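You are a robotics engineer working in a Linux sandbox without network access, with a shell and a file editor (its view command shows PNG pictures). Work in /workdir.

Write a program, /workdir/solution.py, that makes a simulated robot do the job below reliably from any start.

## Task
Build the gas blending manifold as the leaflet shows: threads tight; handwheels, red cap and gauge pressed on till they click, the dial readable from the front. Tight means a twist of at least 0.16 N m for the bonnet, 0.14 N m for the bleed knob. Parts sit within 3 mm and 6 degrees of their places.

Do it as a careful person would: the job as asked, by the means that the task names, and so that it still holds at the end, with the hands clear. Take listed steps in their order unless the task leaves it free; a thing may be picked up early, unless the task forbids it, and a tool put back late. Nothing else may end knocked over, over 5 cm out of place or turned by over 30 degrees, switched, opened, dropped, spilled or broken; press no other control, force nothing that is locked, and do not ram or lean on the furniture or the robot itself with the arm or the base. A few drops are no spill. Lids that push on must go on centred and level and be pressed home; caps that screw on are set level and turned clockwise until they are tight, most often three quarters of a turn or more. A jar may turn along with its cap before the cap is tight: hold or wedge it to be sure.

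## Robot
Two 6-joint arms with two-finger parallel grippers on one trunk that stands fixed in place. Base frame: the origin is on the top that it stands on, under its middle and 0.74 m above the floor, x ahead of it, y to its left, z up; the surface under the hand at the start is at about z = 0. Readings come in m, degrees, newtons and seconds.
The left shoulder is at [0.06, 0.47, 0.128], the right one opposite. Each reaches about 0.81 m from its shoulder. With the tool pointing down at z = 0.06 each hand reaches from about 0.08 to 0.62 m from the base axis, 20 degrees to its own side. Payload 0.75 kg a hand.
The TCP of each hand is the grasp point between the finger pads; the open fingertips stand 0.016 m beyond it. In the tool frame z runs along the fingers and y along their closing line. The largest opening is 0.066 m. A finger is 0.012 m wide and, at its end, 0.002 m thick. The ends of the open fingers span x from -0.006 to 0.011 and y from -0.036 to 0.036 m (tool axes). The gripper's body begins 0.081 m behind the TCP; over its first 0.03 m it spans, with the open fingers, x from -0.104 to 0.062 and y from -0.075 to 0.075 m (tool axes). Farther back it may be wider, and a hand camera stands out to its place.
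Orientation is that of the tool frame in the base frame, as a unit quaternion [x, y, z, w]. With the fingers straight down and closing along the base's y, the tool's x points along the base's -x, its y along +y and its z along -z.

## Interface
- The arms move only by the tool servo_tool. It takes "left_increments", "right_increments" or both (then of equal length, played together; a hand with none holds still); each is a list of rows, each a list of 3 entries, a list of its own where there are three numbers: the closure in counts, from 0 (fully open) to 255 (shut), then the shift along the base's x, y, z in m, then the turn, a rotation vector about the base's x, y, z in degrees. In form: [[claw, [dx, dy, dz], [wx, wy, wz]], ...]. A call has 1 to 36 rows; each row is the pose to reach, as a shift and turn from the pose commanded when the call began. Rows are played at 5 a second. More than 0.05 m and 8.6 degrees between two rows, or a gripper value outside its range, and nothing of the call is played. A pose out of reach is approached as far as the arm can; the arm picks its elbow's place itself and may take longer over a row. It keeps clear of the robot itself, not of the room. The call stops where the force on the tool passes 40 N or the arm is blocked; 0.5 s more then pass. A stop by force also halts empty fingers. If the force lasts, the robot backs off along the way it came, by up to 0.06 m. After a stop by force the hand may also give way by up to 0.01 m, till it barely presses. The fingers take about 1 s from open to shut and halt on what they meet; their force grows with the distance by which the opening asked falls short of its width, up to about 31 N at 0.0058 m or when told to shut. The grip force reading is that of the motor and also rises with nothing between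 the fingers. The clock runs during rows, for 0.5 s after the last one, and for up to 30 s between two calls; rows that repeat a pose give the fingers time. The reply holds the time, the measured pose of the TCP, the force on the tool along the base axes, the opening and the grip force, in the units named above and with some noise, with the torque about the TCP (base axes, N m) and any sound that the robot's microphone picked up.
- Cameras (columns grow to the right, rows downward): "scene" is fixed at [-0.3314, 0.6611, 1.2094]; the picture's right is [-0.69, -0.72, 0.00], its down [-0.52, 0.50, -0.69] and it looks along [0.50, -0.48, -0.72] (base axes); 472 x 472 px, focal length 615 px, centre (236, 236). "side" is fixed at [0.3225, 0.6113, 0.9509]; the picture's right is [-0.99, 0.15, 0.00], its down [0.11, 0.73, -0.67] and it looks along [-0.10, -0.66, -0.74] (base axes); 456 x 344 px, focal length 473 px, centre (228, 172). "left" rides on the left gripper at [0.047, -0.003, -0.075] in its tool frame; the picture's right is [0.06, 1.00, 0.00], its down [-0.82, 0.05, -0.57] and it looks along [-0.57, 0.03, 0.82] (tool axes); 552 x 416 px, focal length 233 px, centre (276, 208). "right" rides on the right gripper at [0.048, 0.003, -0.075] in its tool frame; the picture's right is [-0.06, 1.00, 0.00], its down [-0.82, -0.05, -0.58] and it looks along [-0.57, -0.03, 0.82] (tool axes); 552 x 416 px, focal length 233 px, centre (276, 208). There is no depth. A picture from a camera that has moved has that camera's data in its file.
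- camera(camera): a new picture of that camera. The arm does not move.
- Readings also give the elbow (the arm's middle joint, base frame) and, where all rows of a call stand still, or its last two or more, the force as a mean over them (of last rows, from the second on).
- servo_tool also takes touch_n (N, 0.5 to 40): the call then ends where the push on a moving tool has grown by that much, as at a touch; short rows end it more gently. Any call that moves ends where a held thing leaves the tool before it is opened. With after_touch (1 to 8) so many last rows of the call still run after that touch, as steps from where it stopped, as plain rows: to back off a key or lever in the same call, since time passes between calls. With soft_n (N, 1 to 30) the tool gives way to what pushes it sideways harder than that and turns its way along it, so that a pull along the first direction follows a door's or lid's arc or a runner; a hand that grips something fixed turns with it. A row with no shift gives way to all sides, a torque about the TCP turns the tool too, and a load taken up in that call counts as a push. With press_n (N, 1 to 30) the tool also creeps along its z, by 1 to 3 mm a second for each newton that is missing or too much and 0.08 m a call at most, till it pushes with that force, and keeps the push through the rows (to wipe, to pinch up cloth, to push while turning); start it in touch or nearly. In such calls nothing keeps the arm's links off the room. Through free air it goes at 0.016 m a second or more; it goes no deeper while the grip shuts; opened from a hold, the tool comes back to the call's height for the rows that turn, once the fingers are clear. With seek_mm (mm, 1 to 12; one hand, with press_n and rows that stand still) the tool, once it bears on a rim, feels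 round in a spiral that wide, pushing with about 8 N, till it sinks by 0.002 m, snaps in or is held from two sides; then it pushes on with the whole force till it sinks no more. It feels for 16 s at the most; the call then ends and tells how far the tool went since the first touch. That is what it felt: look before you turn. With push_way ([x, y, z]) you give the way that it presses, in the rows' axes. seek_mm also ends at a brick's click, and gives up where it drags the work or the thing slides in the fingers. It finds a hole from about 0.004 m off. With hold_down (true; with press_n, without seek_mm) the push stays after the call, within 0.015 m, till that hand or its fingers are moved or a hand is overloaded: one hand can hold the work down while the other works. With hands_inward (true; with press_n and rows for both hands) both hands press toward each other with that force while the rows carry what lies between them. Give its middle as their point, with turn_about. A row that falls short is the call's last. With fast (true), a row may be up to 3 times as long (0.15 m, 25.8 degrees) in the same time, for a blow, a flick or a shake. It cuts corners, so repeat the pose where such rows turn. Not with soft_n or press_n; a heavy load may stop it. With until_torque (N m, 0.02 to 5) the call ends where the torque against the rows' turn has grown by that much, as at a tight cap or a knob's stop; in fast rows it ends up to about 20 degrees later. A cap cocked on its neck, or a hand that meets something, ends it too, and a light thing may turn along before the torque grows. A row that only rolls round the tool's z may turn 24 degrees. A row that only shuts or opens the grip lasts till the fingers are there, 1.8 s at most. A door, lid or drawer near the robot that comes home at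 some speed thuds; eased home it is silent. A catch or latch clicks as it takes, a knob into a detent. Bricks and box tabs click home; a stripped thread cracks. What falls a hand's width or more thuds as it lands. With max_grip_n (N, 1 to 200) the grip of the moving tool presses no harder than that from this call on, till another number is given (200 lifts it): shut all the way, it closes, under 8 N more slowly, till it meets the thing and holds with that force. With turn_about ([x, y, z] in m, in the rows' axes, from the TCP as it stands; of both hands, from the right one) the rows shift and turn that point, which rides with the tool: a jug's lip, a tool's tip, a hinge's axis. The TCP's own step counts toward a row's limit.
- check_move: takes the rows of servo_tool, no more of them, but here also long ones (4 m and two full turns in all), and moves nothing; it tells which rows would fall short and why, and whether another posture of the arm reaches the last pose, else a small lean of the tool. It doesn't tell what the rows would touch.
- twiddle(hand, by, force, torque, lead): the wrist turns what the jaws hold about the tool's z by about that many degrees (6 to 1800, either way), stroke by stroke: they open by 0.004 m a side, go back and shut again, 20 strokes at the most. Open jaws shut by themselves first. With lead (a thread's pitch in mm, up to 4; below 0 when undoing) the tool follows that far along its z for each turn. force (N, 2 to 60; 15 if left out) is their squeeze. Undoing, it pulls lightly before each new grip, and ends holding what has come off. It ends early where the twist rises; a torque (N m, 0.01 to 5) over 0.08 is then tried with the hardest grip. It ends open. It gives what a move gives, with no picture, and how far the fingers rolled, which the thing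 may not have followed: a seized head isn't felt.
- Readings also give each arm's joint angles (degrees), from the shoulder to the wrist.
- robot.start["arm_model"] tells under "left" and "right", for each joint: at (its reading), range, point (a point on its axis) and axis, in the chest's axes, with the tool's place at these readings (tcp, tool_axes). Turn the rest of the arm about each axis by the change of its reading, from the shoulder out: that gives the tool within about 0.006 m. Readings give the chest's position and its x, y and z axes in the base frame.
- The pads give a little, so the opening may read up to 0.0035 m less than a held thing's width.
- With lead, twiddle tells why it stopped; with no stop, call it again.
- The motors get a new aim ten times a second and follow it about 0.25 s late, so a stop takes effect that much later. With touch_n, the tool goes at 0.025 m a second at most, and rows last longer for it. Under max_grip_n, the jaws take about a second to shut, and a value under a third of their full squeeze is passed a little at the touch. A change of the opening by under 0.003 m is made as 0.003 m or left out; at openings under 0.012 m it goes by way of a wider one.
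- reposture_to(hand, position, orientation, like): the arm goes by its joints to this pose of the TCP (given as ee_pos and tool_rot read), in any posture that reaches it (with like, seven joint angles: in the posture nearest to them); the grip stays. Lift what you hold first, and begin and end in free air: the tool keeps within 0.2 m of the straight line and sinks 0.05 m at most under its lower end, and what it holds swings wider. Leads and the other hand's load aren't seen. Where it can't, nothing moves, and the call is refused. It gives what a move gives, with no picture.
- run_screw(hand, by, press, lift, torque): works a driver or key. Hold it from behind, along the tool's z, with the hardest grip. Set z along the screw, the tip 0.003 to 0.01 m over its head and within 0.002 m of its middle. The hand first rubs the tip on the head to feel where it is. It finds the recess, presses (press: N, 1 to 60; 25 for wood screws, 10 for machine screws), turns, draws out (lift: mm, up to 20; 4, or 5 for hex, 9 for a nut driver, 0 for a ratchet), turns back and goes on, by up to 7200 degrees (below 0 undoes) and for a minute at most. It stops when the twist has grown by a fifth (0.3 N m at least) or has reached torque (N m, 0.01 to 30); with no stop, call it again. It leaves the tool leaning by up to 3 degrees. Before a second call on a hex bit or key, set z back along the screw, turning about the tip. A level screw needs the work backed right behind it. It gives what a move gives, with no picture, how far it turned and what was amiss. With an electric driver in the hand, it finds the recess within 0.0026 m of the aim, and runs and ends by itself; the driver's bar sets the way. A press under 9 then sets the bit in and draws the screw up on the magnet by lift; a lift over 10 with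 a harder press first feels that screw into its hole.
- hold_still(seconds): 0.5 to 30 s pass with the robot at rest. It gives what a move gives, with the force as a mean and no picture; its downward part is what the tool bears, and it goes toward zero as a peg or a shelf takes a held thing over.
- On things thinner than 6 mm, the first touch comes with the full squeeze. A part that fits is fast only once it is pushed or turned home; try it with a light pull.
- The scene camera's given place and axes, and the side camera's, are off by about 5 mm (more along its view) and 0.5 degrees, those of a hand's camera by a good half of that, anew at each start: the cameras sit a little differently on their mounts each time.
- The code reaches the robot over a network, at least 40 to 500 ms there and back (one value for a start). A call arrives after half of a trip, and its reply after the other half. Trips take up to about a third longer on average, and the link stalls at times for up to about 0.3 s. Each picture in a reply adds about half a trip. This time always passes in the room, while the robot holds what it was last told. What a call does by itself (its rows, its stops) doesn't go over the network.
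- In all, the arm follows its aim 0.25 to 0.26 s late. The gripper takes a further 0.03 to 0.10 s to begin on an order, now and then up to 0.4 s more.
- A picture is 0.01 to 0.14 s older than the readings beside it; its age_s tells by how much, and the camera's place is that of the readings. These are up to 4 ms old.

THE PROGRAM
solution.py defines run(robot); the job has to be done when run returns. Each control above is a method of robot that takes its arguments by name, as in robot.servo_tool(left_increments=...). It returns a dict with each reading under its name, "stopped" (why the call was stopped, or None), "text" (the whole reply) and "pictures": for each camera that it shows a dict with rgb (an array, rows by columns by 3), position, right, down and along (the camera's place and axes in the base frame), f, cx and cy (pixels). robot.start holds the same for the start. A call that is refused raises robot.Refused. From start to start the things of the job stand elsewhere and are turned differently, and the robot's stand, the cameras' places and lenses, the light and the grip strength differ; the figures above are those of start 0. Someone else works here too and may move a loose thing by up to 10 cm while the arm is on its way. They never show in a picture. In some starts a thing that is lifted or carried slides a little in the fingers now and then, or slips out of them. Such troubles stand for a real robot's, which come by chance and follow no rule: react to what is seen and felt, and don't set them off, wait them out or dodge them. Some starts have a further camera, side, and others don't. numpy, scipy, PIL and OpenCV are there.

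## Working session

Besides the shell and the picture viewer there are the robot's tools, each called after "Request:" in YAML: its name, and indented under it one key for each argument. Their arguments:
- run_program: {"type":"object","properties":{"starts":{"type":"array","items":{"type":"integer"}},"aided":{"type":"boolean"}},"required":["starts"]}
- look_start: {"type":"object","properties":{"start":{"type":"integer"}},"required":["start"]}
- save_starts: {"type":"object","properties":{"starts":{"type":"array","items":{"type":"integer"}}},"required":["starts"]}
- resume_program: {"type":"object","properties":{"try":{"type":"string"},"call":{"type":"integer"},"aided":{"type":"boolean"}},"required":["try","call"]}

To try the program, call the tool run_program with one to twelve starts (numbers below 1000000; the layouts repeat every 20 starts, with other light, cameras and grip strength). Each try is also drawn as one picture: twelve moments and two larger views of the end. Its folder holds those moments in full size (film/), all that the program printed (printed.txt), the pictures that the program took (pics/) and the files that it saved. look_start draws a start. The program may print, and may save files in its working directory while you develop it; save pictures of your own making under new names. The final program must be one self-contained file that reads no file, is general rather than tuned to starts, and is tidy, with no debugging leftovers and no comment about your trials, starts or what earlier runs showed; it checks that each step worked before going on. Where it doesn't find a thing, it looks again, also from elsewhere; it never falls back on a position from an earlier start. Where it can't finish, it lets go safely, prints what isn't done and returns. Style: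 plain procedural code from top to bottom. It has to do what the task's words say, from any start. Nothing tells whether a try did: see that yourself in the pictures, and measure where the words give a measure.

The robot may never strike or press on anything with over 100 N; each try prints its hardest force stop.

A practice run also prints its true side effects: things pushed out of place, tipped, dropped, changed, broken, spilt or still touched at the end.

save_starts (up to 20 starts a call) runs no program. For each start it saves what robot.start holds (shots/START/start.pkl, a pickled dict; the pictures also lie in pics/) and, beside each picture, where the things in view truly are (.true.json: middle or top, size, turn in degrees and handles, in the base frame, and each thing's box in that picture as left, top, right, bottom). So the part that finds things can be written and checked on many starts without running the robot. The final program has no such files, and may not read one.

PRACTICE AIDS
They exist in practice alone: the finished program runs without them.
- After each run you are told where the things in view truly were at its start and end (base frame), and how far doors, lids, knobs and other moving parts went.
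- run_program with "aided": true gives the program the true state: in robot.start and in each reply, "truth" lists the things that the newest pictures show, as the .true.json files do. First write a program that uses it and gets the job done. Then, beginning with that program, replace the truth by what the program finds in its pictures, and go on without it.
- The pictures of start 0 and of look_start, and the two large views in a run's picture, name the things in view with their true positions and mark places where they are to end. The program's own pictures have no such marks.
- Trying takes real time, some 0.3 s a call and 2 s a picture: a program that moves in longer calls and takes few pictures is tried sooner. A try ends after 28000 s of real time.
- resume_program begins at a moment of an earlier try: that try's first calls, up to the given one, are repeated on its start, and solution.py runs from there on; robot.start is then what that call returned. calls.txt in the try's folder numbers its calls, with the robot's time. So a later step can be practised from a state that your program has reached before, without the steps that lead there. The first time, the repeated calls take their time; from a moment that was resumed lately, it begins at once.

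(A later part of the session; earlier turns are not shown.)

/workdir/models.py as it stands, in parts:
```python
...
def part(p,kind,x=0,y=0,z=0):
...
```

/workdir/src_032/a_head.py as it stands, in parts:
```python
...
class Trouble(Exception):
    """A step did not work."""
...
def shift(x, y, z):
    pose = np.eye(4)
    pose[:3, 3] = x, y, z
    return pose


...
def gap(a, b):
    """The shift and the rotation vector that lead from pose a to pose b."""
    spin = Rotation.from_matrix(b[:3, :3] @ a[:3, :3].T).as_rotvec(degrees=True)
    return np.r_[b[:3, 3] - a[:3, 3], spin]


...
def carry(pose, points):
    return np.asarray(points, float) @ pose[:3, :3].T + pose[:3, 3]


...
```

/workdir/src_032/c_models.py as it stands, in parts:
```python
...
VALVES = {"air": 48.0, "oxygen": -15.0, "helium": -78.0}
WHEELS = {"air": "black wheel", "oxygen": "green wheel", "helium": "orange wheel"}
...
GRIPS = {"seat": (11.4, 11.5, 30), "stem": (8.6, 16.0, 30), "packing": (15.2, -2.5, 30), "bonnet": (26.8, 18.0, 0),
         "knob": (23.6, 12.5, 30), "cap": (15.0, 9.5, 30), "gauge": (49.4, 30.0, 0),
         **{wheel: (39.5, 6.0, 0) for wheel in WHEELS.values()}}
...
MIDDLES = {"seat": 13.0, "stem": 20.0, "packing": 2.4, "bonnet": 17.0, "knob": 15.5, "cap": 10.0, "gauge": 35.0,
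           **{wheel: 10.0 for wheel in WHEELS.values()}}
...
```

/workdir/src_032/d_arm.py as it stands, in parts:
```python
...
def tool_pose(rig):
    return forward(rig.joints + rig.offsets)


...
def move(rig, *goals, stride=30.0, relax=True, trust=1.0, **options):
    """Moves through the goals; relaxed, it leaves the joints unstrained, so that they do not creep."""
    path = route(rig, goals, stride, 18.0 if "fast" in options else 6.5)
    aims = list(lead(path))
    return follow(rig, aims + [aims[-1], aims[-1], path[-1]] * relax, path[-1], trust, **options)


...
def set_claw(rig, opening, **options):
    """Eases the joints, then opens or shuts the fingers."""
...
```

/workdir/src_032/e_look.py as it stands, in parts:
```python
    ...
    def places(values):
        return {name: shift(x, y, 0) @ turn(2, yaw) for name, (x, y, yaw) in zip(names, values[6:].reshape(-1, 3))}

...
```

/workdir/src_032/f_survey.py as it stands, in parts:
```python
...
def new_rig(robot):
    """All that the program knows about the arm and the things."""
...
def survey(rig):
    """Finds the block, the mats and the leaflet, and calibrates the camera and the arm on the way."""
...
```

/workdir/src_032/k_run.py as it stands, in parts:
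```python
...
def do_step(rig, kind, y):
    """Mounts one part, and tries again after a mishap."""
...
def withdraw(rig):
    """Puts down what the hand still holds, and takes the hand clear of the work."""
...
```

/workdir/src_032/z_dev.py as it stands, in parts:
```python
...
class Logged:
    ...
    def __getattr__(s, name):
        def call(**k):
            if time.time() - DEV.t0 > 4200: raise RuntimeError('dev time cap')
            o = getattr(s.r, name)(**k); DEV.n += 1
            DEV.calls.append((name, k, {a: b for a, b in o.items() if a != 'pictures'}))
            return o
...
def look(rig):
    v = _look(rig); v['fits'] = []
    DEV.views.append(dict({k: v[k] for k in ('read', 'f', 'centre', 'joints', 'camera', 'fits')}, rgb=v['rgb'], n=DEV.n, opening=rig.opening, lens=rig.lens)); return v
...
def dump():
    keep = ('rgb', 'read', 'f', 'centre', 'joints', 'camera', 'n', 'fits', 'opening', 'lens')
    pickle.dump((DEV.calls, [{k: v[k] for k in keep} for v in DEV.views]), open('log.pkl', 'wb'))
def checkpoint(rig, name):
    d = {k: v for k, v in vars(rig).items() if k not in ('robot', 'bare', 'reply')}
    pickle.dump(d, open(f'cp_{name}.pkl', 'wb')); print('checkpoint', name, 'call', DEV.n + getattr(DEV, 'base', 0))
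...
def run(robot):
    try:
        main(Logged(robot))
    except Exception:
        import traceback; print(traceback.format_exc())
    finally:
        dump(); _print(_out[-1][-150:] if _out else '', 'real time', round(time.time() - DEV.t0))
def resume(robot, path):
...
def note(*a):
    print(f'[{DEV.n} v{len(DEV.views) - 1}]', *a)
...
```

```bash
cd /workdir && sed -n 548,600p runs/032_start28/dev.txt | cut -c1-230; echo; sed -n 279,310p runs/032_start27/dev.txt | cut -c1-230; grep -h "=====" runs/032_start28/dev.txt | tail -4
```

```text
[629 v119]   tighten 18.7 [-0.08, 0.01, 0.33] 
[632 v120] sight block 0.75/304 [-0.04  0.22 -0.73  0.   -0.09  0.05]
[632 v120]   fit knob 0.73/152 [ 0.04  0.17 -0.42 -0.06 -0.09  0.  ] 
checkpoint knob102 call 632
[632 v120] ===== cap 143.0 t 1388.7
[632 v120]   chose 45 of which risk 0 at [388.19 -32.14 170.94] yaw 53 lean 15 [53. 28. 62.  0. 75. -0.] 66
[635 v121] sight valve mat 0.79/369 [ 1.27 -0.75 -0.13  0.18 -0.37 -0.28]
[635 v121]   chose 0 of which risk 0 at [416.48   3.17  33.86] yaw 53 lean 30 [53. 35. 81. -0. 34.  0.] 33.0
[637 v122] NOT LOCATED valve mat 0.49/199
[637 v122]   fit cap 0.00/70 [-0.  0. -0.  0.  0.  0.] 
Mishap: the cap is not where it was.
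[639 v122]   chose 45 of which risk 0 at [414.09  -0.01 100.64] yaw 53 lean 15 [53. 40. 55. -0. 70.  0.] 66
[641 v123] sight valve mat 0.74/182 [-0.5  -0.34 -0.39  0.15 -0.15  0.11]
[641 v123]   fit cap 0.00/69 [-0.  0.  0.  0.  0.  0.] 
[641 v123]   chose 45 of which risk 0 at [378.38 -47.41 198.63] yaw 53 lean 15 [53. 24. 63. -0. 78.  0.] 66
[644 v124]   spotted [(0.91, [385.0, 68.0, 18.0], 0), (0.56, [384.0, 67.0, 16.0], 93), (0.55, [385.0, 68.0, 16.0], 93), (0.54, [385.0, 68.0, 16.0], 93), (0.52, [384.0, 65.0, 16.0], 93)]
[644 v124]   chose 90 of which risk 0 at [369.92  42.99  95.81] yaw 59 lean 30 [59. 32. 74. -0. 44.  0.] 66
[646 v125]   spotted [(0.84, [384.0, 70.0, 18.0], 0), (0.82, [384.0, 70.0, 18.0], 0), (0.7, [385.0, 71.0, 16.0], 93), (0.55, [383.0, 68.0, 16.0], 93), (0.52, [383.0, 69.0, 16.0], 93)]
[646 v125]   spotted [(0.89, [383.0, 69.0, 19.0], 7), (0.88, [384.0, 69.0, 19.0], 7), (0.88, [384.0, 70.0, 18.0], 5), (0.87, [385.0, 71.0, 17.0], 1), (0.82, [382.0, 66.0, 23.0], 15)]
[646 v125]   chose 40 of which risk 0 at [356.83  60.31  95.79] yaw 19 lean 30 [ 68.  41.  58. -25.  62.  57.] 66
[649 v126]   spotted [(0.91, [385.0, 70.0, 18.0], 0), (0.91, [385.0, 70.0, 18.0], 0), (0.62, [387.0, 70.0, 16.0], 93), (0.6, [384.0, 70.0, 16.0], 93), (0.58, [383.0, 69.0, 16.0], 93)]
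[649 v126]   spotted [(0.92, [384.0, 70.0, 19.0], 4), (0.92, [383.0, 69.0, 19.0], 5), (0.91, [383.0, 69.0, 20.0], 6), (0.9, [385.0, 70.0, 18.0], 1), (0.83, [385.0, 70.0, 14.0], 84)]
[649 v126]   agreed [(0.88, '', 0, 170, 18), (0.88, '', 0, -160, 18), (0.88, '', 0, 168, 18), (0.87, '', 0, -160, 18), (0.83, 'P', 1, 142, 17), (0.83, 'P', 4, -153, 19), (0.81, 'P', 5, -132, 18)]
[649 v126]   chose 45 of which risk 0 at [359.7   28.09 170.91] yaw 59 lean 15 [59. 38. 45.  0. 82. -0.] 66
[652 v127] sight valve mat 0.79/263 [ 1.43  0.67  0.68  0.29 -0.29 -0.2 ]
[652 v127]   chose 0 of which risk 0 at [384.35  67.38  33.83] yaw 59 lean 30 [59. 42. 68. -0. 40.  0.] 33.0
[654 v128] sight valve mat 0.81/152 [-1.65  0.58  0.76  0.27 -0.22  0.37]
[654 v128]   fit cap 0.73/71 [-0.67 -1.55 -1.25  0.18 -0.16  0.  ] 
[656 v129] sight valve mat 0.79/109 [-0.94  0.28  1.18  0.32 -0.23  0.12]
[656 v129]   fit cap 0.81/72 [-0.43 -0.8   0.8   0.05  0.13 -0.  ] 
[657 v129]    at [ 0.89 -0.51  0.65 -0.05 -0.07 -0.61]
[658] t=1457.5 closed pos [381.07  65.56  34.86] F [-1.67, -2.78, 0.36] M [0.06, 0.01, -0.01] w 13.0 26.4 
Traceback (most recent call last):
  File "solution.py", line 1650, in run
    main(Logged(robot))
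    ~~~~^^^^^^^^^^^^^^^
  File "solution.py", line 1667, in main
    _run(robot)
    ~~~~^^^^^^^
  File "solution.py", line 1600, in run
    do_step(rig, *to_do[0][:2])
    ~~~~~~~^^^^^^^^^^^^^^^^^^^^
  File "solution.py", line 1574, in do_step
    return mount(rig, part, y)
  File "solution.py", line 1531, in mount
    take(rig, part)
    ~~~~^^^^^^^^^^^
  File "solution.py", line 1345, in take
    pick(rig, part)
    ~~~~^^^^^^^^^^^
  File "solution.py", line 1266, in pick
    track(rig, look(rig), part, [shift(x, 0, 0) for x in (0, -1.5, 1.5)],
               ~~~~^^^^^

[259 v75]   chose 0 of which risk 0 at [ 266.18 -476.78  106.5 ] yaw -2 lean 0 [ -2. -24. 138.  -0.  66.  -0.] 66
[261 v76]   spotted [(0.67, [252.0, -476.0, 25.0], 0), (0.36, [260.0, -480.0, 22.0], 90), (0.36, [258.0, -481.0, 21.0], 90), (0.35, [261.0, -480.0, 22.0], 90), (0.28, [251.0, -482.0, 26.0], 180)]
[261 v76]   spotted [(0.74, [253.0, -477.0, 23.0], 4), (0.73, [254.0, -476.0, 23.0], 5), (0.69, [252.0, -477.0, 25.0], 5), (0.65, [252.0, -477.0, 25.0], 3), (0.54, [256.0, -483.0, 27.0], 28)]
[261 v76]   chose 0 of which risk 0 at [ 249.08 -448.38  101.3 ] yaw -82 lean 30 [ 35. -19. 141. -28.  75. 128.] 66
[264 v77]   spotted [(0.5, [253.0, -477.0, 25.0], 0), (0.39, [250.0, -481.0, 21.0], 90), (0.29, [253.0, -481.0, 21.0], 90), (0.29, [256.0, -474.0, 22.0], 90), (0.28, [251.0, -476.0, 21.0], 90)]
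[264 v77]   spotted [(0.55, [254.0, -480.0, 21.0], 4), (0.54, [252.0, -474.0, 25.0], 9), (0.54, [253.0, -475.0, 24.0], 8), (0.4, [252.0, -472.0, 27.0], 39), (0.39, [254.0, -488.0, 30.0], 50)]
[264 v77]   agreed [(0.59, '', 0, -123, 25), (0.59, '', 0, 132, 25), (0.52, 'P', 4, 128, 23), (0.49, 'P', 5, -174, 23), (0.48, 'P', 5, 102, 25), (0.47, 'P', 3, 63, 25), (0.46, 'P', 8, -82, 24)]
[264 v77]   chose 45 of which risk 0 at [ 465.13 -433.65   96.14] yaw 5 lean 15 [  5.   5. 111.   0.  49.  -0.] 66
[267 v78]   spotted [(0.37, [476.0, -430.0, 13.0], 90)]
[267 v78]   spotted [(0.52, [475.0, -430.0, 14.0], 86), (0.52, [468.0, -424.0, 19.0], 124), (0.51, [468.0, -418.0, 19.0], 124), (0.44, [466.0, -423.0, 21.0], 54), (0.42, [472.0, -431.0, 19.0], 76)]
[267 v78]   chose 0 of which risk 0 at [ 467.7  -401.96   91.87] yaw -74 lean 30 [ 23.  17.  99. -32.  71. 110.] 66
[270 v79]   spotted []
[270 v79]   spotted [(0.54, [470.0, -426.0, 15.0], 109), (0.53, [469.0, -421.0, 17.0], 109), (0.34, [475.0, -426.0, 19.0], 129), (0.34, [474.0, -424.0, 19.0], 130), (0.32, [473.0, -417.0, 22.0], 128)]
[270 v79]   agreed [(0.31, 'P', 109, -179, 15), (0.3, 'P', 124, -180, 19), (0.29, 'P', 124, -180, 19), (0.27, 'P', 86, -95, 14), (0.27, 'P', 109, -179, 17), (0.26, 'P', 129, -156, 19), (0.25, 'P', 54, 0, 21)]
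[270 v79]   chose 45 of which risk 0 at [ 465.67 -466.58   96.15] yaw 0 lean 15 [  0.   5. 111.   0.  49.  -0.] 66
[273 v80]   spotted [(0.35, [485.0, -464.0, 13.0], 90), (0.26, [480.0, -464.0, 13.0], 90), (0.25, [486.0, -463.0, 13.0], 90), (0.24, [483.0, -464.0, 14.0], 90), (0.23, [489.0, -459.0, 17.0], 0)]
[273 v80]   spotted [(0.61, [484.0, -463.0, 14.0], 94), (0.56, [480.0, -463.0, 13.0], 94), (0.49, [484.0, -464.0, 14.0], 85), (0.44, [487.0, -463.0, 13.0], 85), (0.44, [488.0, -463.0, 19.0], 83)]
[273 v80]   chose 0 of which risk 0 at [ 479.76 -491.28   91.76] yaw 81 lean 30 [ -17.   18.   97.   31.   72. -110.] 66
[276 v81]   spotted [(0.27, [489.0, -452.0, 14.0], 90), (0.26, [495.0, -452.0, 14.0], 90), (0.26, [475.0, -475.0, 17.0], 0), (0.25, [496.0, -452.0, 14.0], 90), (0.24, [480.0, -473.0, 18.0], 180)]
[276 v81]   spotted [(0.52, [497.0, -452.0, 21.0], 122), (0.51, [497.0, -453.0, 21.0], 122), (0.51, [493.0, -455.0, 17.0], 120), (0.41, [498.0, -452.0, 21.0], 52), (0.4, [496.0, -456.0, 21.0], 55)]
[276 v81]   agreed [(0.33, 'P', 122, -27, 21), (0.33, 'P', 122, -28, 21), (0.31, 'P', 94, -82, 14), (0.29, 'P', 120, -26, 17), (0.27, 'P', 52, 156, 21), (0.25, 'P', 55, 161, 21), (0.24, 'P', 85, 100, 14)]
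[276 v81]   spotted [(0.79, [476.0, -433.0, 17.0], 89), (0.74, [255.0, -477.0, 24.0], 13), (0.74, [255.0, -477.0, 25.0], 13), (0.7, [474.0, -432.0, 19.0], 86), (0.69, [255.0, -476.0, 24.0], 11)]
[276 v81]   chose 0 of which risk 0 at [ 249.22 -429.53  209.2 ] yaw 12 lean 0 [ 12. -32. 123.  -0.  89.  -0.] 66
[279 v82]   spotted [(0.62, [478.0, -432.0, 14.0], 90), (0.61, [473.0, -433.0, 14.0], 90), (0.6, [474.0, -466.0, 14.0], 90), (0.5, [275.0, -395.0, 24.0], 90), (0.5, [275.0, -395.0, 24.0], 90)]
[279 v82]   chose 0 of which risk 0 at [ 248.34 -476.69  177.73] yaw -2 lean 0 [ -2. -32. 129.   0.  83.  -0.] 66
[281 v83] sight manifold mat 0.80/572 [ 0.14 -0.11  0.16  0.02 -0.27 -0.05]
[281 v83]   chose 0 of which risk 0 at [ 254.37 -476.99   41.73] yaw 0 lean 0 [ -2. -18. 148.   0.  51.  -2.] 44.8
[283 v84] sight manifold mat 0.74/428 [-0.08  0.28  0.03 -0.02 -0.36  0.09]
[283 v84]   fit bonnet 0.66/82 [-1.16  0.68  0.03 -0.19  0.09  0.  ] 
[285 v85] sight manifold mat 0.75/343 [-0.31 -0.12  0.06  0.   -0.43  0.02]
[285 v85]   fit bonnet 0.68/83 [ 0.05  0.09 -0.39 -0.16  0.38  0.  ] 
[286 v85]    at [-1.08 -0.25  0.3  -0.14 -0.21  0.29]
[437 v97] ===== green wheel -15.0 t 948.0
[469 v104] ===== orange wheel -78.0 t 1004.1
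[501 v111] ===== knob 102.0 t 1056.9
[632 v120] ===== cap 143.0 t 1388.7
```

```bash
cd /workdir && for f in runs/0[12]*/dev.txt runs/03*/dev.txt; do grep -H -B1 -E "left the tool|slipped out" $f | cut -c1-150; done | grep -v "^--" | head -60; grep -l SABOT runs/*/dev.txt | cut -d/ -f2 | tr '\n' ' '
```

```text
runs/020_start2/dev.txt-[41 v11]   push 28 [-5.91 -4.65 53.93  2.9   4.68 24.92] [11.94, 10.85, 16.44] 15.4 
runs/020_start2/dev.txt:[42 v11]   push 32 [-18.3  -14.83  39.45   1.25   7.91  23.59] [8.04, 6.57, 16.69] 0.0 stopped in row 3 (right hand): the held
runs/025_start17/dev.txt-[666 v129] in hand [-0.68 -0.    1.02  0.   -0.1   0.1 ] 89.89560189866097
runs/025_start17/dev.txt:Trying again: the arm was stopped: stopped in row 10 (right hand): the held thing left the tool; the commanded pose is now th
runs/025_start17/dev.txt-[668 v130]   chose 45 yaw 90 lean 0 room 24.5
runs/025_start17/dev.txt:Trying again: the gauge slipped out of the fingers.
runs/025_start19/dev.txt-[658 v129] in hand [ 0.47 -0.    1.24  0.    0.13 -0.04] -269.95632316694673
runs/025_start19/dev.txt:Trying again: the arm was stopped: stopped in row 6 (right hand): the held thing left the tool; the commanded pose is now the
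runs/025_start19/dev.txt-[661 v130]   chose 135 yaw -259 lean 0 room 24.6
runs/025_start19/dev.txt:Trying again: the gauge slipped out of the fingers.
runs/028_start9/dev.txt-[83 v33]   chose 117 of which risk 0 at [ 396.73 -609.96   38.27] yaw -90 lean -43 [-39.  28.  98.  32.  85.  39.]
runs/028_start9/dev.txt:Mishap: the arm was stopped: stopped in row 35 (right hand): the held thing left the tool; the commanded pose is now the measu
runs/028_start9/dev.txt-[137 v48] in hand [-0.32  0.    0.69  0.    0.25 -0.27] -269.7275922378526
runs/028_start9/dev.txt:Mishap: the arm was stopped: stopped in row 6 (right hand): the held thing left the tool; the commanded pose is now the measur
runs/029_start3/dev.txt-[126 v44]   chose 82 of which risk 0 at [ 400.72 -600.67   39.11] yaw -90 lean -53 [-40.  33.  96.  37.  91.  37.] 67.4
runs/029_start3/dev.txt:Mishap: the arm was stopped: stopped in row 6 (right hand): the held thing left the tool; the commanded pose is now the measur
runs/030_start22/dev.txt-[387 v99] in hand [ 0.27 -0.    0.17 -0.   -0.11 -0.49] 0.5518611587966546
runs/030_start22/dev.txt:Mishap: the arm was stopped: stopped in row 7 (right hand): the held thing left the tool; the commanded pose is now the measu
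runs/030_start23/dev.txt-[689 v146]   chose 8 of which risk 0 at [ 285.3  -103.36   79.16] yaw 28 lean 30 [ 67.   7. 116. -32.  36.  62.] 29.0
runs/030_start23/dev.txt:Mishap: the cap slipped out of the fingers.
runs/032_start27/dev.txt-[251 v73] in hand [-0.19  0.   -1.04  0.    0.2  -0.34] 0.607927659437209
runs/032_start27/dev.txt:Mishap: the arm was stopped: stopped in row 5 (right hand): the held thing left the tool; the commanded pose is now the measu
runs/032_start27/dev.txt-[714 v144] in hand [-0.24 -0.   -0.42 -0.    0.11  0.33] 89.67476825651138
runs/032_start27/dev.txt:Mishap: the arm was stopped: stopped in row 6 (right hand): the held thing left the tool; the commanded pose is now the measu
028_start10 028_start12 028_start8 028_start9 029_start12 029_start15 029_start3 029_start9 031_start22 031_start23 
```

```bash
cd /workdir && cat > x17.py <<'E'
SEED = 1
def main(robot):
    global insert, PATIENCE
    PATIENCE = 1e9
    rig = new_rig(robot)
    rnd = np.random.default_rng(int(abs(robot.start['pictures']['scene']['position'][0]) * 1e6) + SEED)
    survey(rig); checkpoint(rig, 'survey'); results = []
    real_insert = insert
    gas = list(VALVES)[rnd.integers(3)]; y = VALVES[gas]
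    rig.parts = [rig.parts[i] for i in rnd.permutation(len(rig.parts))]
    for n, kind in enumerate(['seat', 'stem', 'packing', 'bonnet', WHEELS[gas]]):
        flag = [True]
        def insert(rig, part, y):
            if flag[0]:
                flag[0] = False
                pose = tool_pose(rig); mid = carry(pose @ part.pose, (0, 0, MIDDLES[kind]))
                if rnd.random() < 0.7: goal = shift(*rnd.uniform(-3, 3, 2), -rnd.uniform(20, 70)) @ pose
                else:
                    way = carry(rig.places['block'], (0, y, mid[2])) - mid
                    goal = shift(*way * rnd.uniform(0.1, 0.9)) @ pose
                move(rig, goal)
                set_claw(rig, GRIPS[kind][0] + 5); set_claw(rig, 0); note('SABOTAGE', gap(pose, goal)[:3]); checkpoint(rig, f'drop{n}')
                raise Trouble('dropped')
            return real_insert(rig, part, y)
        for again in range(2):
            note('=====', kind, 't', rig.reply['t']); t0 = rig.reply['t']
            try: do_step(rig, kind, y); ok = 'ok'
            except Trouble as e: ok = 'FAIL ' + str(e)
            results.append((kind[:6], ok[:24], round(rig.reply['t'] - t0))); dump()
            if ok == 'ok': break
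            for p in rig.parts:
                if p.holder == 'hand': set_claw(rig, 60); p.holder = None
                if p.holder is None or p.kind == kind and p.stray: p.holder = 'gone'; p.in_place = True
            if 'wheel' in kind: break
    withdraw(rig); look(rig)
    note('END', results)
E
sed -i 's/DEV.t0 > 4200/DEV.t0 > 5000/; s/_out\[-1\]\[-150:\]/_out[-1][-260:]/' src/z_dev.py; ./build.sh x17.py
```

```text
(no output)
```

Request:
run_program:
  starts: [1,5,7,11]

```text
start 1: the program ran to its end; ended at 1357 s after 656 calls; force stops 0; side effects: none; picture: runs/033_start1/film.png
truly, at the start (base frame, m): manifold block middle [0.302, -0.249, 0.033], turned -86.0 degrees; valve seat middle [0.248, 0.1, 0.017], turned -90.0 degrees; valve stem middle [0.306, 0.1, 0.024], turned -90.0 degrees; stem packing middle [0.366, 0.1, 0.02], turned -90.0 degrees; valve seat middle [0.248, 0.045, 0.017], turned -90.0 degrees; valve stem middle [0.306, 0.045, 0.024], turned -90.0 degrees; stem packing middle [0.366, 0.045, 0.02], turned -90.0 degrees; valve seat middle [0.248, -0.01, 0.017], turned -90.0 degrees; valve stem middle [0.306, -0.01, 0.024], turned -90.0 degrees; stem packing middle [0.366, -0.01, 0.02], turned -90.0 degrees; bonnet middle [0.248, -0.473, 0.025], turned -90.0 degrees; black handwheel middle [0.312, -0.535, 0.018], turned -90.0 degrees; bonnet middle [0.248, -0.535, 0.025], turned -90.0 degrees; green handwheel middle [0.312, -0.597, 0.018], turned -90.0 degrees; bonnet middle [0.248, -0.597, 0.025], turned -90.0 degrees; orange handwheel middle [0.312, -0.473, 0.018], turned -90.0 degrees
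truly, at the end (base frame, m): manifold block middle [0.302, -0.249, 0.033], turned -86.0 degrees; stem packing middle [0.366, 0.099, 0.02], turned -90.0 degrees; valve seat middle [0.248, 0.044, 0.017], turned -90.0 degrees; valve stem middle [0.306, 0.044, 0.024], turned -90.0 degrees; valve seat middle [0.269, -0.285, 0.017], turned 92.0 degrees; valve stem middle [0.306, -0.011, 0.024], turned -90.0 degrees; stem packing middle [0.366, -0.011, 0.02], turned -90.0 degrees; bonnet middle [0.248, -0.473, 0.025], turned -90.0 degrees; black handwheel middle [0.312, -0.535, 0.018], turned -90.0 degrees; bonnet middle [0.248, -0.535, 0.025], turned -90.0 degrees; green handwheel middle [0.303, -0.265, 0.093], turned -46.0 degrees; bonnet middle [0.303, -0.264, 0.064], turned 58.0 degrees; orange handwheel middle [0.312, -0.473, 0.018], turned -90.0 degrees; bleed knob middle [0.412, 0.08, 0.019], turned -90.0 degrees; red outlet cap middle [0.412, 0.01, 0.017], turned -90.0 degrees; line gauge middle [0.386, -0.535, 0.03], turned -90.0 degrees
[656 v133] END [('seat', 'FAIL the seat could not ', 454), ('seat', 'ok', 40), ('stem', 'ok', 314), ('packin', 'ok', 96), ('bonnet', 'ok', 177), ('green ', 'ok', 234)] real time 3519

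start 5: the program ran to its end; ended at 1815 s after 616 calls; force stops 0; side effects: none; picture: runs/033_start5/film.png
truly, at the start (base frame, m): manifold block middle [0.323, -0.24, 0.033], turned -90.0 degrees; valve seat middle [0.248, 0.1, 0.017], turned -90.0 degrees; valve stem middle [0.306, 0.1, 0.024], turned -90.0 degrees; stem packing middle [0.366, 0.1, 0.02], turned -90.0 degrees; valve seat middle [0.248, 0.045, 0.017], turned -90.0 degrees; valve stem middle [0.306, 0.045, 0.024], turned -90.0 degrees; stem packing middle [0.366, 0.045, 0.02], turned -90.0 degrees; valve seat middle [0.248, -0.01, 0.017], turned -90.0 degrees; valve stem middle [0.306, -0.01, 0.024], turned -90.0 degrees; stem packing middle [0.366, -0.01, 0.02], turned -90.0 degrees; bonnet middle [0.248, -0.473, 0.025], turned -90.0 degrees; black handwheel middle [0.312, -0.535, 0.018], turned -90.0 degrees; bonnet middle [0.248, -0.535, 0.025], turned -90.0 degrees; green handwheel middle [0.312, -0.597, 0.018], turned -90.0 degrees; bonnet middle [0.248, -0.597, 0.025], turned -90.0 degrees; orange handwheel middle [0.312, -0.473, 0.018], turned -90.0 degrees
truly, at the end (base frame, m): manifold block middle [0.323, -0.24, 0.033], turned -90.0 degrees; valve seat middle [0.249, 0.102, 0.017], turned -89.0 degrees; valve stem middle [0.307, 0.102, 0.024], turned -89.0 degrees; stem packing middle [0.367, 0.103, 0.02], turned -89.0 degrees; valve seat middle [0.249, 0.047, 0.017], turned -89.0 degrees; valve stem middle [0.294, 0.034, 0.014], turned -37.0 degrees; stem packing middle [0.324, -0.191, 0.073], turned 9.0 degrees; valve seat middle [0.324, -0.192, 0.058], turned -102.0 degrees; valve stem middle [0.324, -0.191, 0.08], turned -176.0 degrees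; stem packing middle [0.368, -0.007, 0.02], turned -89.0 degrees; bonnet middle [0.324, -0.192, 0.064], turned 51.0 degrees; black handwheel middle [0.324, -0.191, 0.093], turned -90.0 degrees; bonnet middle [0.248, -0.535, 0.025], turned -90.0 degrees; green handwheel middle [0.312, -0.597, 0.018], turned -90.0 degrees; bonnet middle [0.248, -0.597, 0.025], turned -90.0 degrees; orange handwheel middle [0.312, -0.473, 0.018], turned -90.0 degrees
[616 v179] END [('seat', 'ok', 493), ('stem', 'ok', 895), ('packin', 'ok', 85), ('bonnet', 'ok', 193), ('black ', 'ok', 112)] real time 4369

start 7: the program ran to its end; ended at 442 s after 167 calls; force stops 0; side effects: none; picture: runs/033_start7/film.png
truly, at the start (base frame, m): manifold block middle [0.323, -0.242, 0.033], turned -97.0 degrees; valve seat middle [0.248, 0.1, 0.017], turned -90.0 degrees; valve stem middle [0.306, 0.1, 0.024], turned -90.0 degrees; stem packing middle [0.366, 0.1, 0.02], turned -90.0 degrees; valve seat middle [0.248, 0.045, 0.017], turned -90.0 degrees; valve stem middle [0.306, 0.045, 0.024], turned -90.0 degrees; stem packing middle [0.366, 0.045, 0.02], turned -90.0 degrees; valve seat middle [0.248, -0.01, 0.017], turned -90.0 degrees; valve stem middle [0.306, -0.01, 0.024], turned -90.0 degrees; stem packing middle [0.366, -0.01, 0.02], turned -90.0 degrees; bonnet middle [0.248, -0.473, 0.025], turned -90.0 degrees; black handwheel middle [0.312, -0.535, 0.018], turned -90.0 degrees; bonnet middle [0.248, -0.535, 0.025], turned -90.0 degrees; green handwheel middle [0.312, -0.597, 0.018], turned -90.0 degrees; bonnet middle [0.248, -0.597, 0.025], turned -90.0 degrees; orange handwheel middle [0.312, -0.473, 0.018], turned -90.0 degrees
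truly, at the end (base frame, m): manifold block middle [0.323, -0.242, 0.033], turned -97.0 degrees; valve seat middle [0.248, 0.1, 0.017], turned -90.0 degrees; valve stem middle [0.306, 0.1, 0.024], turned -90.0 degrees; stem packing middle [0.366, 0.1, 0.02], turned -90.0 degrees; valve seat middle [0.321, -0.257, 0.058], turned 113.0 degrees; valve stem middle [0.306, 0.045, 0.024], turned -90.0 degrees; stem packing middle [0.366, 0.045, 0.02], turned -90.0 degrees; valve seat middle [0.248, -0.01, 0.017], turned -90.0 degrees; valve stem middle [0.302, -0.006, 0.026], turned -92.0 degrees; stem packing middle [0.366, -0.01, 0.02], turned -90.0 degrees; bonnet middle [0.248, -0.473, 0.025], turned -90.0 degrees; black handwheel middle [0.312, -0.535, 0.018], turned -90.0 degrees; bonnet middle [0.248, -0.535, 0.025], turned -90.0 degrees; green handwheel middle [0.312, -0.597, 0.018], turned -90.0 degrees; bonnet middle [0.248, -0.597, 0.025], turned -90.0 degrees; orange handwheel middle [0.312, -0.473, 0.018], turned -90.0 degrees
                 ~~~~~~~^^^^^^^^^^^^^^^^^^
  File "solution.py", line 1063, in examine
    share, _, pose = max(hits, key=lambda hit: hit[0] - hit[1])
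                     ~~~^^^^^^^^^^^^^^^^^^^^^^^^^^^^^^^^^^^^^^^
ValueError: max() iterable argument is empty
 real time 1066

start 11: the program ran to its end; ended at 309 s after 172 calls; force stops 0; side effects: none; picture: runs/033_start11/film.png
truly, at the start (base frame, m): manifold block middle [0.296, -0.241, 0.033], turned -86.0 degrees; valve seat middle [0.248, 0.1, 0.017], turned -90.0 degrees; valve stem middle [0.306, 0.1, 0.024], turned -90.0 degrees; valve seat middle [0.248, 0.045, 0.017], turned -90.0 degrees; valve stem middle [0.306, 0.045, 0.024], turned -90.0 degrees; stem packing middle [0.366, 0.045, 0.02], turned -90.0 degrees; valve seat middle [0.248, -0.01, 0.017], turned -90.0 degrees; valve stem middle [0.306, -0.01, 0.024], turned -90.0 degrees; stem packing middle [0.366, -0.01, 0.02], turned -90.0 degrees; bonnet middle [0.248, -0.473, 0.025], turned -90.0 degrees; black handwheel middle [0.312, -0.535, 0.018], turned -90.0 degrees; bonnet middle [0.248, -0.535, 0.025], turned -90.0 degrees; green handwheel middle [0.312, -0.597, 0.018], turned -90.0 degrees; bonnet middle [0.248, -0.597, 0.025], turned -90.0 degrees; orange handwheel middle [0.312, -0.473, 0.018], turned -90.0 degrees; bleed knob middle [0.412, 0.08, 0.019], turned -90.0 degrees
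truly, at the end (base frame, m): manifold block middle [0.296, -0.241, 0.033], turned -86.0 degrees; valve seat middle [0.246, 0.082, 0.016], turned 85.0 degrees; valve stem middle [0.306, 0.1, 0.024], turned -90.0 degrees; stem packing middle [0.366, 0.1, 0.02], turned -90.0 degrees; valve seat middle [0.248, 0.045, 0.017], turned -90.0 degrees; valve stem middle [0.306, 0.045, 0.024], turned -90.0 degrees; stem packing middle [0.366, 0.045, 0.02], turned -90.0 degrees; valve seat middle [0.248, -0.01, 0.017], turned -90.0 degrees; valve stem middle [0.306, -0.01, 0.024], turned -90.0 degrees; bonnet middle [0.248, -0.473, 0.025], turned -90.0 degrees; black handwheel middle [0.312, -0.535, 0.018], turned -90.0 degrees; bonnet middle [0.248, -0.535, 0.025], turned -90.0 degrees; green handwheel middle [0.312, -0.597, 0.018], turned -90.0 degrees; bonnet middle [0.248, -0.597, 0.025], turned -90.0 degrees; orange handwheel middle [0.312, -0.473, 0.018], turned -90.0 degrees; bleed knob middle [0.412, 0.08, 0.019], turned -90.0 degrees
53, in follow
    reply = play_rows(rig, some, **options)
  File "solution.py", line 524, in play_rows
    raise Trouble(f"a move was refused ({refusal})") from refusal
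<run_path>.Trouble: a move was refused (row 1 steps farther than a row can; nothing moved)
 real time 787
```

```bash
cd /workdir; echo "## 11"; grep -v "^\[.*chose\|down \[" runs/033_start11/dev.txt | sed -n 8,90p | cut -c1-210
```

```text
## 11
[20 v9]   fit seat 0.79/71 [ 0.05  0.07  0.   -0.03  0.02  0.  ] 
[21 v9]    at [ 0.74 -1.92  1.16 -0.1  -0.04 -0.04]
[22 v9]    at [-0.7  -0.43 -1.11  0.51  0.13 -0.2 ]
[23] t=43.9 closed pos [237.63 104.77  34.69] F [0.17, 0.56, -0.2] M [-0.17, -0.01, -0.01] w 11.0 29.1 
[24 v10]   fit seat 0.65/58 [ 0.68 -0.    0.01  0.    0.   -0.  ] 
[24 v10] in hand [ 1.44  0.    1.08 -0.    0.35  0.1 ] 70.83746466879211
[28 v10] SABOTAGE [  0.69  -0.05 -40.06]
checkpoint drop0 call 28
Mishap: dropped.
[32 v11] sight valve mat 0.73/515 [-0.09  0.83 -0.21  0.12 -0.26  0.18]
[32 v11]   fit seat 0.15/70 [ 0.39  0.29  0.   -0.01 -0.01  0.  ] 
[35 v12]   spotted [(0.56, [243.0, 92.0, 14.0], 90), (0.52, [170.0, 268.0, 6.0], 90), (0.51, [182.0, 256.0, 6.0], 90), (0.5, [176.0, 256.0, 6.0], 90), (0.5, [463.0, -24.0, 6.0], 90)]
[37 v13]   spotted [(0.42, [240.0, 83.0, 14.0], 90), (0.39, [242.0, 90.0, 14.0], 90), (0.38, [241.0, 88.0, 14.0], 90), (0.37, [243.0, 91.0, 14.0], 90), (0.31, [238.0, 82.0, 21.0], 0)]
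[37 v13]   spotted [(0.46, [240.0, 85.0, 22.0], 31), (0.46, [238.0, 88.0, 18.0], 68), (0.43, [240.0, 83.0, 21.0], 11), (0.43, [239.0, 85.0, 23.0], 27), (0.43, [240.0, 83.0, 13.0], 92)]
[40 v14]   spotted [(0.56, [166.0, 274.0, 6.0], 90), (0.51, [168.0, 273.0, 6.0], 90), (0.5, [159.0, 279.0, 6.0], 180), (0.45, [180.0, 261.0, 6.0], 90), (0.45, [170.0, 272.0, 6.0], 90)]
[40 v14]   spotted [(0.56, [166.0, 274.0, 6.0], 90), (0.51, [168.0, 272.0, 6.0], 90), (0.5, [167.0, 267.0, 9.0], 105), (0.48, [168.0, 268.0, 8.0], 102), (0.48, [162.0, 274.0, 6.0], 88)]
[42 v15]   spotted [(0.59, [159.0, 279.0, 6.0], 180), (0.57, [165.0, 274.0, 6.0], 90), (0.51, [168.0, 273.0, 6.0], 90), (0.45, [161.0, 274.0, 6.0], 90), (0.45, [170.0, 272.0, 6.0], 90)]
[42 v15]   spotted [(0.57, [165.0, 274.0, 6.0], 89), (0.51, [168.0, 273.0, 6.0], 91), (0.46, [166.0, 268.0, 8.0], 110), (0.46, [165.0, 273.0, 9.0], 79), (0.46, [161.0, 273.0, 7.0], 88)]
[42 v15]   agreed [(0.56, '', 90, 77, 6), (0.56, '', 90, 77, 6), (0.55, '', 180, 163, 6), (0.55, '', 180, -179, 6), (0.52, '', 90, 61, 6), (0.51, '', 90, 60, 6), (0.5, 'P', 90, 77, 6)]
[44 v16]   spotted [(0.51, [168.0, 273.0, 6.0], 90), (0.49, [169.0, 272.0, 6.0], 90), (0.43, [180.0, 262.0, 6.0], 90), (0.41, [170.0, 271.0, 6.0], 90), (0.4, [181.0, 255.0, 6.0], 90)]
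[44 v16]   spotted [(0.51, [168.0, 272.0, 7.0], 91), (0.49, [169.0, 271.0, 6.0], 92), (0.49, [168.0, 268.0, 9.0], 102), (0.48, [169.0, 260.0, 9.0], 133), (0.46, [184.0, 249.0, 7.0], 109)]
[46 v17]   spotted [(0.58, [165.0, 274.0, 6.0], 90), (0.57, [159.0, 279.0, 6.0], 180), (0.51, [168.0, 273.0, 6.0], 90), (0.48, [170.0, 272.0, 6.0], 90), (0.48, [161.0, 274.0, 6.0], 90)]
[46 v17]   spotted [(0.56, [165.0, 274.0, 6.0], 89), (0.52, [168.0, 273.0, 6.0], 91), (0.5, [161.0, 274.0, 6.0], 87), (0.5, [164.0, 268.0, 8.0], 110), (0.49, [167.0, 267.0, 9.0], 106)]
[46 v17]   agreed [(0.59, '', 180, 157, 6), (0.57, '', 90, 77, 6), (0.52, '', 90, 60, 6), (0.52, '', 90, 61, 6), (0.51, 'P', 89, 77, 6), (0.49, '', 90, 45, 6), (0.48, '', 90, -105, 6)]
[46 v17]   spotted [(0.58, [209.0, 238.0, 7.0], 144), (0.58, [212.0, 244.0, 5.0], 118), (0.58, [210.0, 244.0, 6.0], 118), (0.57, [169.0, 270.0, 7.0], 130), (0.57, [187.0, 253.0, 9.0], 130)]
[48 v18]   spotted [(0.45, [209.0, 249.0, 6.0], 90), (0.44, [205.0, 250.0, 6.0], 90), (0.39, [200.0, 245.0, 6.0], 90), (0.39, [204.0, 252.0, 6.0], 90), (0.37, [215.0, 246.0, 6.0], 90)]
[48 v18]   spotted [(0.54, [204.0, 241.0, 7.0], 126), (0.52, [212.0, 243.0, 5.0], 120), (0.52, [209.0, 239.0, 7.0], 145), (0.51, [209.0, 240.0, 7.0], 145), (0.45, [213.0, 239.0, 7.0], 128)]
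[50 v19]   spotted [(0.43, [200.0, 244.0, 6.0], 90), (0.42, [205.0, 250.0, 6.0], 90), (0.42, [204.0, 252.0, 6.0], 90), (0.4, [200.0, 245.0, 6.0], 90), (0.4, [204.0, 257.0, 6.0], 90)]
[50 v19]   spotted [(0.55, [204.0, 241.0, 8.0], 126), (0.52, [212.0, 243.0, 5.0], 122), (0.5, [209.0, 239.0, 8.0], 145), (0.5, [213.0, 239.0, 7.0], 129), (0.48, [209.0, 239.0, 7.0], 146)]
[50 v19]   agreed [(0.49, 'P', 126, 109, 8), (0.48, 'P', 126, 107, 7), (0.46, 'P', 122, 65, 5), (0.46, 'P', 145, 99, 7), (0.45, 'P', 120, 64, 5), (0.45, 'P', 146, 104, 7), (0.44, 'P', 145, 96, 8)]
[52 v20]   spotted [(0.5, [457.0, -49.0, 6.0], 90), (0.48, [457.0, -44.0, 6.0], 90), (0.43, [260.0, 225.0, 6.0], 90), (0.4, [297.0, 217.0, 6.0], 90), (0.39, [457.0, -30.0, 6.0], 90)]
[54 v21]   spotted [(0.29, [461.0, -38.0, 6.0], 90), (0.26, [459.0, -48.0, 6.0], 90), (0.22, [459.0, -62.0, 6.0], 90), (0.21, [454.0, -65.0, 6.0], 180), (0.17, [459.0, -49.0, 6.0], 90)]
[54 v21]   spotted [(0.4, [461.0, -53.0, 6.0], 109), (0.4, [460.0, -47.0, 7.0], 109), (0.38, [460.0, -53.0, 8.0], 111), (0.33, [460.0, -40.0, 9.0], 129), (0.32, [460.0, -52.0, 9.0], 112)]
[57 v22] NOT LOCATED valve mat 0.00/0
[61 v24] NOT LOCATED valve mat 0.00/0
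[61 v24]   fit seat 0.32/81 [ 2.25  7.06 -0.27 -0.01 -0.03 -0.  ] 
Mishap: the seat is not where it was.
[64 v25] sight valve mat 0.74/501 [ 0.24 -0.05 -0.41  0.08 -0.25 -0.06]
[64 v25]   fit seat 0.21/69 [ 0.77  0.12  0.   -0.01 -0.    0.  ] 
[67 v26]   spotted [(0.45, [159.0, 309.0, 6.0], 90), (0.44, [167.0, 274.0, 6.0], 90), (0.44, [201.0, 246.0, 6.0], 90), (0.43, [165.0, 266.0, 6.0], 90), (0.43, [157.0, 310.0, 6.0], 90)]
[69 v27]   spotted [(0.48, [161.0, 273.0, 6.0], 90), (0.46, [169.0, 272.0, 6.0], 90), (0.46, [158.0, 285.0, 6.0], 90), (0.45, [167.0, 274.0, 6.0], 90), (0.45, [158.0, 285.0, 6.0], 90)]
[69 v27]   spotted [(0.51, [168.0, 267.0, 8.0], 106), (0.51, [171.0, 261.0, 7.0], 106), (0.51, [168.0, 274.0, 4.0], 95), (0.49, [161.0, 274.0, 5.0], 90), (0.47, [169.0, 271.0, 7.0], 91)]
[71 v28]   spotted [(0.58, [165.0, 275.0, 6.0], 90), (0.48, [167.0, 275.0, 6.0], 90), (0.48, [165.0, 265.0, 6.0], 90), (0.48, [169.0, 272.0, 6.0], 90), (0.46, [160.0, 275.0, 6.0], 90)]
[71 v28]   spotted [(0.59, [165.0, 275.0, 6.0], 90), (0.53, [168.0, 270.0, 7.0], 104), (0.53, [165.0, 269.0, 9.0], 104), (0.51, [160.0, 275.0, 7.0], 84), (0.47, [169.0, 272.0, 6.0], 91)]
[71 v28]   agreed [(0.55, '', 90, 76, 6), (0.5, 'P', 90, 76, 6), (0.47, '', 90, 104, 6), (0.47, 'P', 104, 62, 7), (0.47, '', 90, 48, 6), (0.47, '', 90, 65, 6), (0.47, '', 90, 65, 6)]
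[73 v29]   spotted [(0.45, [190.0, 256.0, 6.0], 90), (0.44, [206.0, 250.0, 6.0], 90), (0.43, [204.0, 252.0, 6.0], 90), (0.43, [201.0, 244.0, 6.0], 90), (0.41, [217.0, 247.0, 6.0], 90)]
[73 v29]   spotted [(0.56, [205.0, 243.0, 6.0], 129), (0.51, [214.0, 240.0, 7.0], 131), (0.51, [212.0, 241.0, 7.0], 130), (0.5, [210.0, 239.0, 8.0], 146), (0.5, [203.0, 241.0, 8.0], 126)]
[75 v30]   spotted [(0.45, [209.0, 258.0, 6.0], 90), (0.43, [205.0, 250.0, 6.0], 90), (0.42, [210.0, 258.0, 6.0], 90), (0.4, [211.0, 233.0, 6.0], 180), (0.38, [203.0, 251.0, 6.0], 90)]
[75 v30]   spotted [(0.52, [204.0, 242.0, 7.0], 125), (0.52, [208.0, 239.0, 8.0], 145), (0.52, [210.0, 239.0, 7.0], 147), (0.51, [207.0, 239.0, 7.0], 145), (0.47, [214.0, 240.0, 7.0], 133)]
[75 v30]   agreed [(0.5, 'P', 129, 109, 6), (0.48, 'P', 125, 112, 7), (0.46, 'P', 145, 111, 8), (0.45, 'P', 146, 106, 7), (0.44, 'P', 146, 93, 8), (0.44, 'P', 145, 121, 7), (0.44, 'P', 147, 95, 7)]
[75 v30]   spotted [(0.6, [160.0, 311.0, 9.0], 114), (0.6, [161.0, 310.0, 9.0], 133), (0.57, [214.0, 240.0, 7.0], 132), (0.55, [204.0, 242.0, 8.0], 127), (0.54, [164.0, 312.0, 17.0], 48)]
[77 v31]   spotted [(0.48, [165.0, 265.0, 6.0], 90), (0.43, [171.0, 267.0, 6.0], 90), (0.43, [161.0, 272.0, 6.0], 90), (0.42, [324.0, 231.0, 6.0], 180), (0.38, [168.0, 273.0, 6.0], 90)]
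[77 v31]   spotted [(0.68, [327.0, 230.0, 8.0], 150), (0.53, [165.0, 269.0, 8.0], 111), (0.53, [168.0, 268.0, 8.0], 110), (0.48, [165.0, 264.0, 7.0], 112), (0.47, [163.0, 273.0, 10.0], 78)]
[79 v32]   spotted [(0.3, [317.0, 214.0, 6.0], 90), (0.3, [312.0, 225.0, 6.0], 90), (0.28, [340.0, 239.0, 6.0], 90), (0.26, [341.0, 239.0, 6.0], 90), (0.26, [324.0, 215.0, 6.0], 90)]
[79 v32]   spotted [(0.34, [338.0, 230.0, 7.0], 112), (0.31, [315.0, 233.0, 9.0], 69), (0.31, [314.0, 230.0, 12.0], 65), (0.31, [310.0, 231.0, 10.0], 68), (0.31, [338.0, 236.0, 8.0], 111)]
[82 v33]   spotted [(0.37, [350.0, 244.0, 6.0], 90), (0.34, [312.0, 259.0, 6.0], 180), (0.32, [304.0, 216.0, 6.0], 90), (0.32, [350.0, 244.0, 6.0], 90), (0.3, [366.0, 260.0, 6.0], 90)]
[82 v33]   spotted [(0.4, [307.0, 215.0, 7.0], 70), (0.33, [314.0, 232.0, 12.0], 73), (0.33, [314.0, 232.0, 11.0], 70), (0.33, [378.0, 258.0, 7.0], 131), (0.32, [309.0, 223.0, 7.0], 110)]
[84 v34]   spotted [(0.47, [243.0, 92.0, 14.0], 90), (0.43, [240.0, 92.0, 14.0], 90), (0.4, [239.0, 85.0, 21.0], 0), (0.37, [204.0, 33.0, 14.0], 90), (0.35, [199.0, 37.0, 6.0], 90)]
[86 v35]   spotted [(0.42, [234.0, 86.0, 14.0], 90), (0.41, [241.0, 84.0, 14.0], 90), (0.36, [240.0, 85.0, 14.0], 180), (0.35, [243.0, 92.0, 14.0], 90), (0.34, [241.0, 92.0, 14.0], 90)]
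[86 v35]   spotted [(0.44, [240.0, 82.0, 22.0], 11), (0.42, [241.0, 84.0, 12.0], 92), (0.42, [234.0, 86.0, 13.0], 89), (0.41, [239.0, 83.0, 20.0], 14), (0.38, [239.0, 90.0, 17.0], 67)]
[89 v36] sight valve mat 0.73/473 [-0.42  0.3  -0.29  0.06 -0.15  0.05]
[91 v37] sight valve mat 0.73/456 [ 0.17  0.01 -0.13  0.04 -0.19 -0.02]
[91 v37]   fit seat 0.58/12 [-1.8  -2.51  0.21  0.    0.05 -8.25] 
[93 v38] sight valve mat 0.74/453 [-0.13 -0.16 -0.09  0.04 -0.17  0.02]
[93 v38]   fit seat 0.73/10 [ 0.23  0.08  0.17  0.    0.02 -0.13] 
Mishap: the seat is not where it was.
Mishap: a move was refused (row 1 steps farther than a row can; nothing moved).
Mishap: a move was refused (row 1 steps farther than a row can; nothing moved).
Mishap: a move was refused (row 1 steps farther than a row can; nothing moved).
Mishap: a move was refused (row 1 steps farther than a row can; nothing moved).
Mishap: a move was refused (row 1 steps farther than a row can; nothing moved).
[93 v38] ===== seat t 296.3
Mishap: a move was refused (row 1 steps farther than a row can; nothing moved).
Mishap: a move was refused (row 1 steps farther than a row can; nothing moved).
Mishap: a move was refused (row 1 steps farther than a row can; nothing moved).
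Mishap: a move was refused (row 1 steps farther than a row can; nothing moved).
Mishap: a move was refused (row 1 steps farther than a row can; nothing moved).
Mishap: a move was refused (row 1 steps farther than a row can; nothing moved).
Mishap: a move was refused (row 1 steps farther than a row can; nothing moved).
Mishap: a move was refused (row 1 steps farther than a row can; nothing moved).
[93 v38] ===== stem t 296.3
Mishap: a move was refused (row 1 steps farther than a row can; nothing moved).
Mishap: a move was refused (row 1 steps farther than a row can; nothing moved).
```

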